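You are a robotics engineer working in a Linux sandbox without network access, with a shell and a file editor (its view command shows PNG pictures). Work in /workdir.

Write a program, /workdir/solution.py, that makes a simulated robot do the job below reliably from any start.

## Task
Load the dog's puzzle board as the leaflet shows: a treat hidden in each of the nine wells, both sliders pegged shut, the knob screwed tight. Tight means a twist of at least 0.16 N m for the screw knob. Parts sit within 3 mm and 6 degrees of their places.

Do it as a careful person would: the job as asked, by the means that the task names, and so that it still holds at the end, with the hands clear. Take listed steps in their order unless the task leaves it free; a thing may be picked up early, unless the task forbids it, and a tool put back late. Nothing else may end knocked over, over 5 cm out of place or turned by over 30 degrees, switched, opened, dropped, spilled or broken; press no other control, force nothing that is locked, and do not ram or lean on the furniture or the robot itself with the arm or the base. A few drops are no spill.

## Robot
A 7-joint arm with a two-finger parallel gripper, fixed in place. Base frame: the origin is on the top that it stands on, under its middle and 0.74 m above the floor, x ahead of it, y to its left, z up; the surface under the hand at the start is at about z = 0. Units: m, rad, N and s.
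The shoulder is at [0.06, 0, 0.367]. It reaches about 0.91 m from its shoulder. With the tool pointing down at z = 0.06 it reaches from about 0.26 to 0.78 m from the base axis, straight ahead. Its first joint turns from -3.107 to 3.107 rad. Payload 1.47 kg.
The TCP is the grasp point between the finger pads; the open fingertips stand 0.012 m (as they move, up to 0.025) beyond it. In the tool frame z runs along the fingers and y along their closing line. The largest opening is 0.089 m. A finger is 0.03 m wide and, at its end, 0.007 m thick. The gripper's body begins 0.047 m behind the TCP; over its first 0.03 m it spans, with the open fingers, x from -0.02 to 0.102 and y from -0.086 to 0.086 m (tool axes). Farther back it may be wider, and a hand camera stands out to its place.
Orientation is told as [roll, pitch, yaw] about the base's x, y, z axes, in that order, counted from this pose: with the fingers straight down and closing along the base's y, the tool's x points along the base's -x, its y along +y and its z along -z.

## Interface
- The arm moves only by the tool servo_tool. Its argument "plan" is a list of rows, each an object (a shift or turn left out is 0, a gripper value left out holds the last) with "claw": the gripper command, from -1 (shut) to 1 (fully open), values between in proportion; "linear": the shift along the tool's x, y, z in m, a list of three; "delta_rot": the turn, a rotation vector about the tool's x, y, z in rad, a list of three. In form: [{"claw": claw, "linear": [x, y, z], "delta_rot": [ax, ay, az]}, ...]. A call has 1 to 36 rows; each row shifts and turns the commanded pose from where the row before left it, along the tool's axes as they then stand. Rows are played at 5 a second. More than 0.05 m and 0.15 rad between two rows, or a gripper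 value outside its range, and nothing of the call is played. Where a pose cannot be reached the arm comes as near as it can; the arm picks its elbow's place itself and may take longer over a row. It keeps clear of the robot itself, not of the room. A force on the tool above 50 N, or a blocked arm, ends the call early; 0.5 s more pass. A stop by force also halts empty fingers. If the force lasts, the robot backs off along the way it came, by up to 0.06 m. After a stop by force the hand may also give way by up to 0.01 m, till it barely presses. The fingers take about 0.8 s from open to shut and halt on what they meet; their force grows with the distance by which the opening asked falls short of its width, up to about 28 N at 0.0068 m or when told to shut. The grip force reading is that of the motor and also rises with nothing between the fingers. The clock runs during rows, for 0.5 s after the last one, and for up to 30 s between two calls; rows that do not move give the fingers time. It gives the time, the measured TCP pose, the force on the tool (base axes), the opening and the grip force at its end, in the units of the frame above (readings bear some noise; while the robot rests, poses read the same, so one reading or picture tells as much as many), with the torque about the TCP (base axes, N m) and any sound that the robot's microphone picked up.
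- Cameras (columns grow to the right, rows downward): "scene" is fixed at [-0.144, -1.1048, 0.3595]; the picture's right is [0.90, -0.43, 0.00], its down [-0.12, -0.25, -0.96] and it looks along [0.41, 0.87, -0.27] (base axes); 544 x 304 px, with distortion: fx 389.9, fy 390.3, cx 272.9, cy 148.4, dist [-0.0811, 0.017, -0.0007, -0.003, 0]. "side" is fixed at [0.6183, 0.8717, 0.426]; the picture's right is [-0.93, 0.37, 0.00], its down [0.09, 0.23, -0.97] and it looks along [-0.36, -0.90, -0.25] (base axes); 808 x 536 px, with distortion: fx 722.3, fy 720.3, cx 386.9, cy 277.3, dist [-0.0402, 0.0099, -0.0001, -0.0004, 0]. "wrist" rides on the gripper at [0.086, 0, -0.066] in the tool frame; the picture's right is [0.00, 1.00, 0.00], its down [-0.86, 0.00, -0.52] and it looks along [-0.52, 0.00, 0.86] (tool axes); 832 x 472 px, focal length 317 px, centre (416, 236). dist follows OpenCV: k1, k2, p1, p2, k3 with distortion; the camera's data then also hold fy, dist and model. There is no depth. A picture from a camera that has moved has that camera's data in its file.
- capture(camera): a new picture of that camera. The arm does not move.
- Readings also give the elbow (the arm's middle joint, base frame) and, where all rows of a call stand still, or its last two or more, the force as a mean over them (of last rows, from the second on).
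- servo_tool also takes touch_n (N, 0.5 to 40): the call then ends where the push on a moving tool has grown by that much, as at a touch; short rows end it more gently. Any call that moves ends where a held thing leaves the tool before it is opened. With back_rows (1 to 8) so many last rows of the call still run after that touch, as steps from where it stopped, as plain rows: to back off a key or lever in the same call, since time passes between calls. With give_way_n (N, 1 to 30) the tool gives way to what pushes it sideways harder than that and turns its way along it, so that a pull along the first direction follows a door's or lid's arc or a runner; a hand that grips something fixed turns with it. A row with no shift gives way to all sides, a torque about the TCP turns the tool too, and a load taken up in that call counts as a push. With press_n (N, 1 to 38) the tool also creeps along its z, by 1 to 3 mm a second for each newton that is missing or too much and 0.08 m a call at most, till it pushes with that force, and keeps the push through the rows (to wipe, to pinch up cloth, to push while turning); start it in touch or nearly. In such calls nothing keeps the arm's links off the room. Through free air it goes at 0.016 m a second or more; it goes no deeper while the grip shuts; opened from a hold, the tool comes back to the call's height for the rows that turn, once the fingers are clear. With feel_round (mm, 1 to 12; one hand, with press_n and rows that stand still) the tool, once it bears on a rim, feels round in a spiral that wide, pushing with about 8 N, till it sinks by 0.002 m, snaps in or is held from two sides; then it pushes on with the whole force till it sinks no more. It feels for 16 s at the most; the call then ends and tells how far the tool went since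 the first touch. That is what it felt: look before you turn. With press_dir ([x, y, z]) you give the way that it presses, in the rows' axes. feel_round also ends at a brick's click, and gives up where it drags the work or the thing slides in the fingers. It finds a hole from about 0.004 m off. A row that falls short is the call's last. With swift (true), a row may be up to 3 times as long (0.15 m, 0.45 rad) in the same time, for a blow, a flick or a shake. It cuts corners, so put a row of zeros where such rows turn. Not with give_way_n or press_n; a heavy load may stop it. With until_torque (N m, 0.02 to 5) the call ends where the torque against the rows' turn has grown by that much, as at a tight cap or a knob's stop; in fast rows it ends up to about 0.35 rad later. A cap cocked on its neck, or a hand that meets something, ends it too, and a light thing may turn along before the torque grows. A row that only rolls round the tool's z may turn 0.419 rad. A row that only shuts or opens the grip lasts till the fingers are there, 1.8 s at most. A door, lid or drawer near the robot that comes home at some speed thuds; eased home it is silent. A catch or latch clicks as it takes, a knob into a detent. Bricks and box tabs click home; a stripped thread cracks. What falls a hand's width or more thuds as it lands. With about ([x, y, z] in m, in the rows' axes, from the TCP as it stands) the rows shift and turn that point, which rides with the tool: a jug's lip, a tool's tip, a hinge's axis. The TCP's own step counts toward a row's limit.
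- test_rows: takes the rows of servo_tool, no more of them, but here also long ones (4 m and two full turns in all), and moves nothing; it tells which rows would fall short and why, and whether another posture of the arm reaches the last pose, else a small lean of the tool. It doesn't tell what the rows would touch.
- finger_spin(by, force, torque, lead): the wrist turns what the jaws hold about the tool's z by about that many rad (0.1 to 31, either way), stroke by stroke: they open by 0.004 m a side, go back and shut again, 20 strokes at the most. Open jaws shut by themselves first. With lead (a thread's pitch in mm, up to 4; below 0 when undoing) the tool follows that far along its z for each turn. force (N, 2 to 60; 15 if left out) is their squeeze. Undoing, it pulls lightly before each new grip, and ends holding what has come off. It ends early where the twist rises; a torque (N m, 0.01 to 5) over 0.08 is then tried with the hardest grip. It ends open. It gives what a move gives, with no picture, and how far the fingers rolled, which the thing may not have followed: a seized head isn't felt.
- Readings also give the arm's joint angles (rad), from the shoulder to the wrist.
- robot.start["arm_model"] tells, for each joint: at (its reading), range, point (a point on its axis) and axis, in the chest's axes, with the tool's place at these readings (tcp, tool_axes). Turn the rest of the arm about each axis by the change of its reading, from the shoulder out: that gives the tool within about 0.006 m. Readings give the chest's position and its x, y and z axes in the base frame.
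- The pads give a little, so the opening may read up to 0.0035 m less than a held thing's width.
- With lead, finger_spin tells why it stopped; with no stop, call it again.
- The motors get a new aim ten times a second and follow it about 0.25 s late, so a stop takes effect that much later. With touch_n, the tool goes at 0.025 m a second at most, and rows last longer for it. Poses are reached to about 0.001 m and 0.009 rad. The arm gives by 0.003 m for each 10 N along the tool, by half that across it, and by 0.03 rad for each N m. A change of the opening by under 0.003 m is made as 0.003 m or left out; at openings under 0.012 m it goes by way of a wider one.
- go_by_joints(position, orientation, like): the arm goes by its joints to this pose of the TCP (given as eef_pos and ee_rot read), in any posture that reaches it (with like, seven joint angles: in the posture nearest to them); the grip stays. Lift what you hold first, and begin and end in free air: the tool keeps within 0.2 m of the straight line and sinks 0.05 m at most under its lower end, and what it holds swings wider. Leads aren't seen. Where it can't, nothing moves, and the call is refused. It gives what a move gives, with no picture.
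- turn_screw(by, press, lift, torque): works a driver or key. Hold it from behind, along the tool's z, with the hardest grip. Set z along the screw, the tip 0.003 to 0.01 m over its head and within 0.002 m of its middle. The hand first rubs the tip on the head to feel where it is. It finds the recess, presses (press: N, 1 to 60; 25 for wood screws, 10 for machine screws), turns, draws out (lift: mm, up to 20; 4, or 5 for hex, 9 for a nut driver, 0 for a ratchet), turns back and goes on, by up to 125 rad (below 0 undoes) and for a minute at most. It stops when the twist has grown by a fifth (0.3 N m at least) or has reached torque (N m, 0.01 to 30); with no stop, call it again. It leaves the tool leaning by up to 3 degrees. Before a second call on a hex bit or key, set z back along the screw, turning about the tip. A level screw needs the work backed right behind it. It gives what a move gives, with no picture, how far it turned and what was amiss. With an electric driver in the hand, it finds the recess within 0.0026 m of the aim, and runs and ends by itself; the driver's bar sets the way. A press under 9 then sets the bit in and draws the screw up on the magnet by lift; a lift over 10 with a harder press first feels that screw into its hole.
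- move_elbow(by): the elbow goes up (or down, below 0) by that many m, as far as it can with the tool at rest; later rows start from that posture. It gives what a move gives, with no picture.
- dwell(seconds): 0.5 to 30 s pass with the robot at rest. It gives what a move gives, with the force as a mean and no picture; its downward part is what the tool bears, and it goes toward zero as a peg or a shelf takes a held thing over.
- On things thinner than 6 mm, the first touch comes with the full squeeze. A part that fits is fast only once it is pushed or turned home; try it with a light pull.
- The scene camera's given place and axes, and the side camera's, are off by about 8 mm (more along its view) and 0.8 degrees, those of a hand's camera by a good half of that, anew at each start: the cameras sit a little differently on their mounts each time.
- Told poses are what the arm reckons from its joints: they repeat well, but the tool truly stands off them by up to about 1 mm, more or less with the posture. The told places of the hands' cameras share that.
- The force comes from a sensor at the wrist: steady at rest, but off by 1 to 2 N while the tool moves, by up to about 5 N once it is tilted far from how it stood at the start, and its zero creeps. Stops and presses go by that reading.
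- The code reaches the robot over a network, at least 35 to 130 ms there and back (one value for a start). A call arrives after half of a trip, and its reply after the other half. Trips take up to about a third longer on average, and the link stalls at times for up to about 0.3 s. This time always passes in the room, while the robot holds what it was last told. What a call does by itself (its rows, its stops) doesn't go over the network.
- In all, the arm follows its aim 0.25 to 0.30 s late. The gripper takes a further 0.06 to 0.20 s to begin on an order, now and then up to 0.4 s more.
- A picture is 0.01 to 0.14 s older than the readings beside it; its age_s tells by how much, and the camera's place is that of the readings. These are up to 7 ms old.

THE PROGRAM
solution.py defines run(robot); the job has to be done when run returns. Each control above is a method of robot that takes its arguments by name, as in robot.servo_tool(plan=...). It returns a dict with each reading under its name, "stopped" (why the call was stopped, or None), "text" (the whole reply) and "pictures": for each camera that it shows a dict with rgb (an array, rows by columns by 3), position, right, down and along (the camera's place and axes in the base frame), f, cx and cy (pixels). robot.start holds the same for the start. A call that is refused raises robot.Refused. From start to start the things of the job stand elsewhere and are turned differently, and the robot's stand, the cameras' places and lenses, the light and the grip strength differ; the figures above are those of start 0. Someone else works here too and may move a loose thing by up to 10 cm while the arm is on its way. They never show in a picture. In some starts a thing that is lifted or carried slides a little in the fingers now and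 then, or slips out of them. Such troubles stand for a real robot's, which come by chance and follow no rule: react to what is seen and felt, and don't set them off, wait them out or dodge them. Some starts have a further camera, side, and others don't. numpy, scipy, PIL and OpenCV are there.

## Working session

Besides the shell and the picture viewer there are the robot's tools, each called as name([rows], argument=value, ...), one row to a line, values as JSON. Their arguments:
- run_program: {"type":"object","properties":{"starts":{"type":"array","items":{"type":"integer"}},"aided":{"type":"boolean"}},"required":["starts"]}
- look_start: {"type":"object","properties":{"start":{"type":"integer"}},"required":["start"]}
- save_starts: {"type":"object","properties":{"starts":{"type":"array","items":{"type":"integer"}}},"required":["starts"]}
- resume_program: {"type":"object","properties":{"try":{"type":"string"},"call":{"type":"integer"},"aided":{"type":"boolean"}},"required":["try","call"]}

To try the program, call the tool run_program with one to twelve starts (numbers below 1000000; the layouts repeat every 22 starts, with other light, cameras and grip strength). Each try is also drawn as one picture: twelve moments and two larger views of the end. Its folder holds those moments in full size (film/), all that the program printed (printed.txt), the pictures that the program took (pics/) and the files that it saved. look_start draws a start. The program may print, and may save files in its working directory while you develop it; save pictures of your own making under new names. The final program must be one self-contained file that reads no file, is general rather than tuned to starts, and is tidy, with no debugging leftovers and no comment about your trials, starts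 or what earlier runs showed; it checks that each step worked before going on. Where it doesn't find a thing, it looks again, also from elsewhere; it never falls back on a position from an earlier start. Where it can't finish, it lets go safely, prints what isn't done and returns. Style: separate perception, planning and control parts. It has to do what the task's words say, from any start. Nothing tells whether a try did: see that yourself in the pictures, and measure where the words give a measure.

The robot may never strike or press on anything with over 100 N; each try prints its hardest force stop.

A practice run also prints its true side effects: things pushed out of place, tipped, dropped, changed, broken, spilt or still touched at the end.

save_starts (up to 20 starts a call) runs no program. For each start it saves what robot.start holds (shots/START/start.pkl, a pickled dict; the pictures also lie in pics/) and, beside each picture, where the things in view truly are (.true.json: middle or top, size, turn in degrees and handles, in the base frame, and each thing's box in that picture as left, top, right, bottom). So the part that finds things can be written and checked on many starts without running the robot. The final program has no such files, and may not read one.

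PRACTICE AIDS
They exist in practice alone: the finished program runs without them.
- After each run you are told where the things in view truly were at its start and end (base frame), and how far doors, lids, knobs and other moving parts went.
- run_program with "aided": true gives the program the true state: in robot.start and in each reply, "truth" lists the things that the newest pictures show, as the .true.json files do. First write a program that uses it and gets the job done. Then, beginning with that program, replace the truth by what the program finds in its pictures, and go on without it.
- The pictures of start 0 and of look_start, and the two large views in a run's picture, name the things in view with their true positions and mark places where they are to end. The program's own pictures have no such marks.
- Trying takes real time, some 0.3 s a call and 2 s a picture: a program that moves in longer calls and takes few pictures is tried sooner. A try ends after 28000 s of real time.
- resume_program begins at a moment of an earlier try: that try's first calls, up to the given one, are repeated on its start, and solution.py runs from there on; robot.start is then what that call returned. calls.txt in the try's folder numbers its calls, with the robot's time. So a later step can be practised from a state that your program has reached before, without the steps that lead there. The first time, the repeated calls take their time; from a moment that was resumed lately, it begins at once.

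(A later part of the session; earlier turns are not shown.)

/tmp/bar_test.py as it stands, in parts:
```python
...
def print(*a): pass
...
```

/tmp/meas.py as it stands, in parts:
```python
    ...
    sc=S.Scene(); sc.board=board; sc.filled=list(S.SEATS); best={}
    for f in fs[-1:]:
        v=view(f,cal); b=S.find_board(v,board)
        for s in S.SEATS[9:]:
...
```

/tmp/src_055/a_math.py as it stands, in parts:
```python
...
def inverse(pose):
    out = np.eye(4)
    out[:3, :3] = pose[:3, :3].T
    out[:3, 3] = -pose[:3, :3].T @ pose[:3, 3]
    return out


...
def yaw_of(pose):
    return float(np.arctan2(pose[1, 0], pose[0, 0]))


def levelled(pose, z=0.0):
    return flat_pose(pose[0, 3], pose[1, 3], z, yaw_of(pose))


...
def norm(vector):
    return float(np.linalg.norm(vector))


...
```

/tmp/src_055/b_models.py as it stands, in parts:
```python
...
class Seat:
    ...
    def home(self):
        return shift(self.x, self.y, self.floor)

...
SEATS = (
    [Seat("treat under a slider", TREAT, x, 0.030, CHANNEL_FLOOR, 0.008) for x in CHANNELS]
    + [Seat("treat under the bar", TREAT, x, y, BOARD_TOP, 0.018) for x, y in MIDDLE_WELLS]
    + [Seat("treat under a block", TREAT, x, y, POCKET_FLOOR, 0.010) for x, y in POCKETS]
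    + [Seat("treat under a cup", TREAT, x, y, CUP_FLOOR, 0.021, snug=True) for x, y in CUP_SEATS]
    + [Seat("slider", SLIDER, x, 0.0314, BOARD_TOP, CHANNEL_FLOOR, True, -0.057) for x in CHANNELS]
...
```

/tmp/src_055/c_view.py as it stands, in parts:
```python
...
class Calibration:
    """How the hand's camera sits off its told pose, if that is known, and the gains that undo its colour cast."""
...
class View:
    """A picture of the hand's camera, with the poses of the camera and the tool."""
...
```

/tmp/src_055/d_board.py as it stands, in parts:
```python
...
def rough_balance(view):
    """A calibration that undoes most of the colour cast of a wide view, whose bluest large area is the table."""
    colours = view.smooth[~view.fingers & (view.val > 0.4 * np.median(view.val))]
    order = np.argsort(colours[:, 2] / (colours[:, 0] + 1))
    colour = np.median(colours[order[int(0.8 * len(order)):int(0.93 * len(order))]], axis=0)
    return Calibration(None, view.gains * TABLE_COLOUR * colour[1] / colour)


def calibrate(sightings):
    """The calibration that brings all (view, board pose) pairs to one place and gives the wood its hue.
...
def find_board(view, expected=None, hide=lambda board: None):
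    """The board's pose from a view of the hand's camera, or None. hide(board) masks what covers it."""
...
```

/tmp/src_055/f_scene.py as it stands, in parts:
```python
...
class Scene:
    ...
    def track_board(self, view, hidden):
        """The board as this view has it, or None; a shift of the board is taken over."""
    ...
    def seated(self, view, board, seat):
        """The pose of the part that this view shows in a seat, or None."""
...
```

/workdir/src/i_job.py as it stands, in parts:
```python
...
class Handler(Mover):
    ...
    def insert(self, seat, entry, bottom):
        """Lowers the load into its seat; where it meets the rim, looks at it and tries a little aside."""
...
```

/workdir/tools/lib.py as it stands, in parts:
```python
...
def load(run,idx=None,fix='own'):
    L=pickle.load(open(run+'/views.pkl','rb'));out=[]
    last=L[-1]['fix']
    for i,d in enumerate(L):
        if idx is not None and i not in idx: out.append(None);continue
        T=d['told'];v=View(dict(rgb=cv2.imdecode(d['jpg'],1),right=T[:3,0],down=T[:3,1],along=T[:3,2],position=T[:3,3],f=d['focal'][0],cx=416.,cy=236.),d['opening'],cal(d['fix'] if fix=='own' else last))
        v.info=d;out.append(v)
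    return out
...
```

View /tmp/b.png

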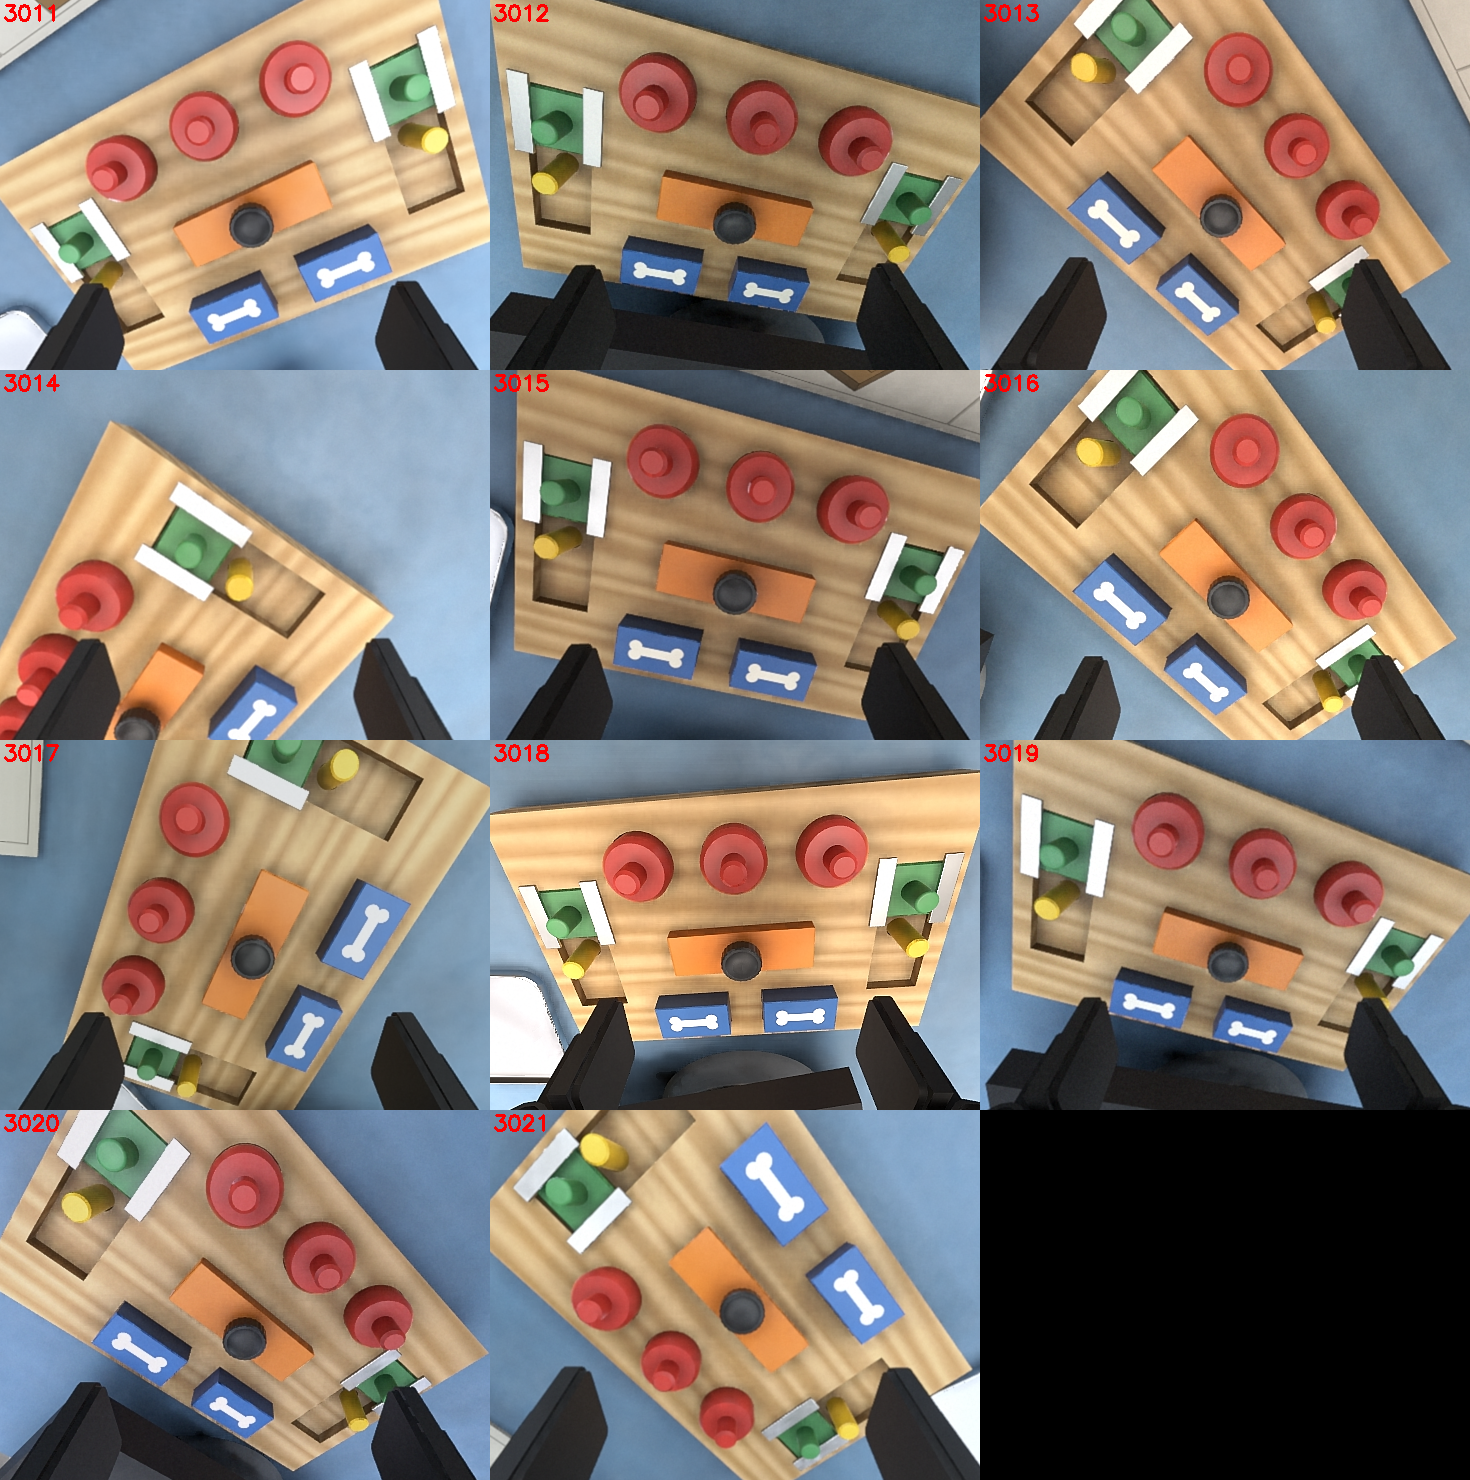

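```bash
cd /workdir && grep -n "def track_board" -A22 src/f_scene.py; sed -i 's/for f in fs\[-1:\]:/for f in fs[-4:]:/; s/b=S.find_board(v,board)/b=sc.track_board(v,np.zeros(v.shape,bool))/' /tmp/meas.py; grep -n "^class View" -A32 src/c_view.py; ls runs/055_start3011/pics | sort -n | head -22 | tr '\n' ' '
```

```text
71:    def track_board(self, view, hidden):
72-        """The board as this view has it, or None; a shift of the board is taken over."""
73-        hidden = hidden | self.fixtures(view)
74-        if board_edges(view, self.board, 2, hidden).sought < 90 and is_wood(view).mean() < 0.08:
75-            return None
76-        board = find_board(view, self.board, lambda pose: hidden | self.covers(view, pose))
77-        if board is not None:
78-            self.board = levelled(board)
79-        return board
80-
81-    def seated(self, view, board, seat):
82-        """The pose of the part that this view shows in a seat, or None."""
83-        if board is None:
84-            return None
85-        if seat.kind is TREAT:
86-            return board @ seat.home() if holds_treat(view, board, seat, view.fingers) else None
87-        above = [s for s in self.filled if s.floor + s.kind.height > seat.floor + 0.013 and s.kind is not seat.kind]
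88-        hulls = [hull for s in above for hull in s.kind.at(board @ s.home())]
89-        hulls += [rail.at(board).corners() for rail in RAILS if seat.slide]
90-        return find_in_seat(view, board, seat, view.fingers | view.silhouette(hulls, 2) & ~colour_of(view, seat.kind))
91-
92-    def shows_filled(self, view, board, seat):
93-        """Whether this view shows a seat's part right in its place."""
14:class View:
15-    """A picture of the hand's camera, with the poses of the camera and the tool."""
16-
17-    def __init__(self, picture, opening, calibration):
18-        self.rgb = np.ascontiguousarray(picture["rgb"])
19-        self.told = np.eye(4)
20-        axes = np.c_[picture["right"], picture["down"], picture["along"]]
21-        self.told[:3, :3] = Rotation.from_matrix(axes).as_matrix()
22-        self.told[:3, 3] = picture["position"]
23-        self.focal = np.array([picture["f"], picture.get("fy", picture["f"])], float)
24-        self.centre = np.array([picture["cx"], picture["cy"]], float) - 0.5
25-        self.shape = self.rgb.shape[:2]
26-        self.opening = opening
27-        self.tool = self.told @ inverse(CAMERA_MOUNT)
28-        self.correct(calibration)
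29-
30-    def correct(self, calibration):
31-        """Takes what is known of the camera into account. An overexposed channel is brighter than it reads."""
32-        self.calibrated, self.gains = calibration.mount is not None, np.array(calibration.gains)
33-        self.pose = self.told @ calibration.mount if self.calibrated else self.told
34-        overexposed = np.clip((self.rgb - 246.0) / 9, 0, 1)
35-        balanced = self.rgb * (self.gains + 0.35 * overexposed * np.maximum(1 - self.gains, 0))
36-        self.smooth = cv2.GaussianBlur(balanced.astype(np.float32), (0, 0), 0.7)
37-        self.hue, self.sat, self.val = cv2.split(cv2.cvtColor(self.smooth, cv2.COLOR_RGB2HSV))
38-        self.fingers = self.silhouette([apply(self.tool, hull) for hull in finger_hulls(self.opening)],
39-                                       3 if self.calibrated else 14)
40-        self.masks = {}
41-
42-    @property
43-    def eye(self):
44-        return self.pose[:3, 3]
45-
46-    def project(self, points, pose=None):
000_scene.json 000_scene.png 000_side.json 000_side.png 000_wrist.json 000_wrist.png 003_wrist.json 003_wrist.png 008_wrist.json 008_wrist.png 013_wrist.json 013_wrist.png 018_wrist.json 018_wrist.png 022_wrist.json 022_wrist.png 026_wrist.json 026_wrist.png 030_wrist.json 030_wrist.png 036_wrist.json 036_wrist.png 
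```

```bash
cd /workdir && cat > /tmp/meas.py <<'E'
import sys,glob,json,cv2,numpy as np
sys.path.insert(0,'/workdir'); import solution as S
np.set_printoptions(precision=1,suppress=True,linewidth=200)
def view(f,cal):
    d=json.load(open(f[:-3]+'json')); d={k:(np.array(v) if isinstance(v,list) else v) for k,v in d.items()}; d['rgb']=cv2.imread(f)[...,::-1].copy()
    return S.View(d,0.0889,cal)
for r in sys.argv[1:]:
    fs=sorted(glob.glob(f'/workdir/runs/{r}/pics/*_wrist.png'),key=lambda f:int(f.split('/')[-1].split('_')[0]))
    cal=S.rough_balance(view(fs[1],S.Calibration()))
    sights=[]; board=None
    for f in fs[1:8]:
        v=view(f,cal); b=S.find_board(v,board)
        if b is not None: sights.append((v,b)); board=S.levelled(b)
    cal,board,err=S.calibrate(sights[-6:])
    sc=S.Scene(); sc.board=board; sc.filled=list(S.SEATS); best={}
    for f in fs[-4:]:
        v=view(f,cal); b=sc.track_board(v,np.zeros(v.shape,bool))
        for s in S.SEATS[9:]:
            p=sc.seated(v,b,s)
            if p is not None:
                e=S.inverse(b@s.home())@p; best[s]=(S.norm(e[:2,3])*1e3, abs(np.degrees(S.yaw_of(e)))*s.keyed)
    if not best: print(r,'none',len(sights),err*1e3,board[:3,3]*1e3); continue
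    print(r[-4:],len(best),'of 11 seen; worst mm %.1f (%s), worst deg %.1f'%(max(x[0] for x in best.values()),max(best,key=lambda s:best[s][0]).name,max(x[1] for x in best.values())),[s.name for s in S.SEATS[9:] if s not in best])
E
python3 /tmp/meas.py 055_start30{11,12,13,14,15,16,17,18,19,20,21}
python3 - <<'E'
import glob,cv2,numpy as np
ims=[]
for r in ('3013','3015'):
    fs=sorted(glob.glob(f'/workdir/runs/055_start{r}/pics/*_wrist.png'),key=lambda f:int(f.split('/')[-1].split('_')[0]))
    n=[int(f.split('/')[-1].split('_')[0]) for f in fs]; k=int(np.argmax(np.diff(n)))
    print(r,k,len(fs))
    for j in (k-17,k-16,k-4): 
        im=cv2.resize(cv2.imread(fs[j]),None,fx=.6,fy=.6,interpolation=cv2.INTER_AREA); cv2.putText(im,f'{r} {n[j]}',(3,20),0,.7,(0,0,255),2); ims.append(im)
cv2.imwrite('/tmp/a.png',np.vstack([np.hstack(ims[:3]),np.hstack(ims[3:])]))
E
```

```text
3011 11 of 11 seen; worst mm 0.8 (peg), worst deg 0.4 []
3012 11 of 11 seen; worst mm 0.8 (peg), worst deg 0.8 []
3013 11 of 11 seen; worst mm 1.9 (slider), worst deg 1.6 []
3014 11 of 11 seen; worst mm 2.3 (slider), worst deg 0.4 []
3015 11 of 11 seen; worst mm 0.8 (cup), worst deg 0.6 []
3016 11 of 11 seen; worst mm 2.5 (slider), worst deg 0.3 []
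3017 11 of 11 seen; worst mm 1.0 (slider), worst deg 0.3 []
3018 11 of 11 seen; worst mm 0.6 (cup), worst deg 0.6 []
3019 11 of 11 seen; worst mm 0.8 (bar), worst deg 0.4 []
3020 11 of 11 seen; worst mm 0.8 (bar), worst deg 0.5 []
3021 11 of 11 seen; worst mm 1.5 (slider), worst deg 3.3 []
3013 61 80
3015 55 73
```

View /tmp/a.png

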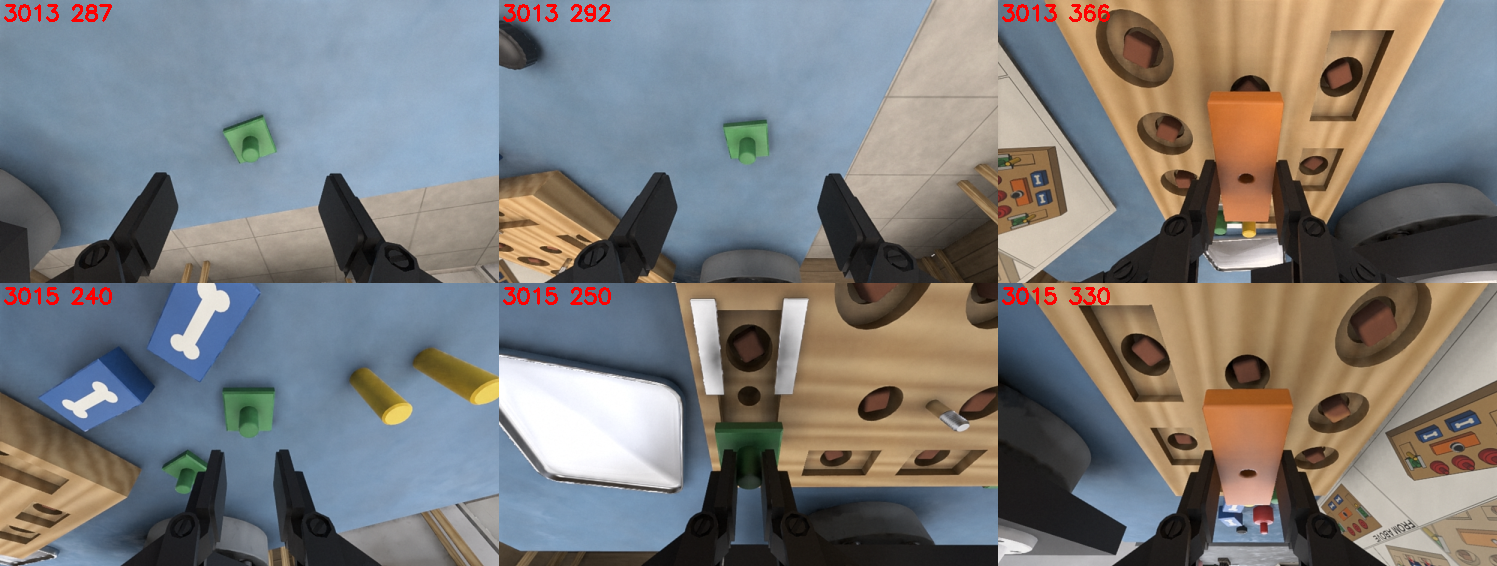

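```bash
cd /workdir && python3 - <<'E'
import glob,cv2,numpy as np
fs=sorted(glob.glob('/workdir/runs/055_start3013/pics/*_wrist.png'),key=lambda f:int(f.split('/')[-1].split('_')[0]))
n=[int(f.split('/')[-1].split('_')[0]) for f in fs]; ims=[]
for j in (47,48,49,50):
    im=cv2.resize(cv2.imread(fs[j]),(480,272),interpolation=cv2.INTER_AREA); cv2.putText(im,f'3013 {n[j]}',(3,20),0,.7,(0,0,255),2); ims.append(im)
rows=[np.hstack(ims)]
big=[cv2.resize(cv2.imread(f'/workdir/runs/055_start{r}/film.png')[610:,640:],(960,585),interpolation=cv2.INTER_CUBIC) for r in (3014,3016)]
cv2.imwrite('/tmp/a.png',np.vstack(rows+[np.hstack(big)]))
E
grep -n "^CHANNELS" src/b_models.py
```

```text
36:CHANNELS = (-0.126, 0.126)
```

View /tmp/a.png

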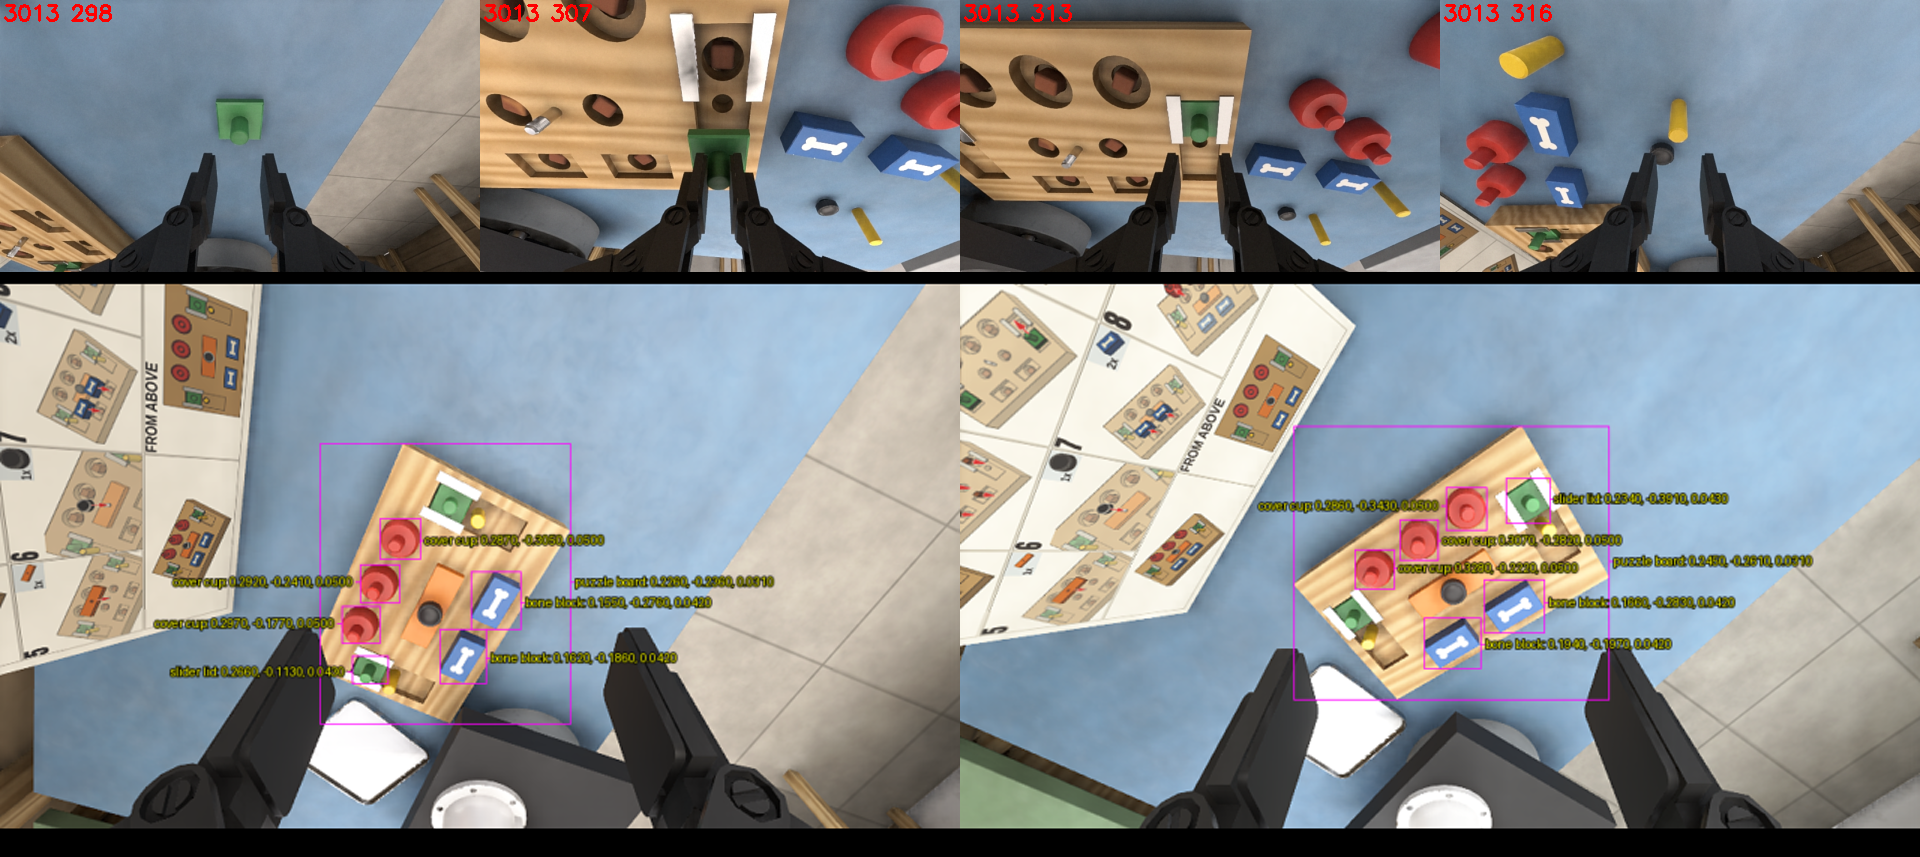

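```bash
cd /workdir && cmp solution.py runs/055_start3021/solution.py && echo "identical to last tried version" && wc -l solution.py && python3 -m py_compile solution.py && echo compiles && grep -nE "DBG|truth|open\(|pickle|np\.load|imread|imwrite" solution.py | head
```

```text
identical to last tried version
2693 solution.py
compiles
```

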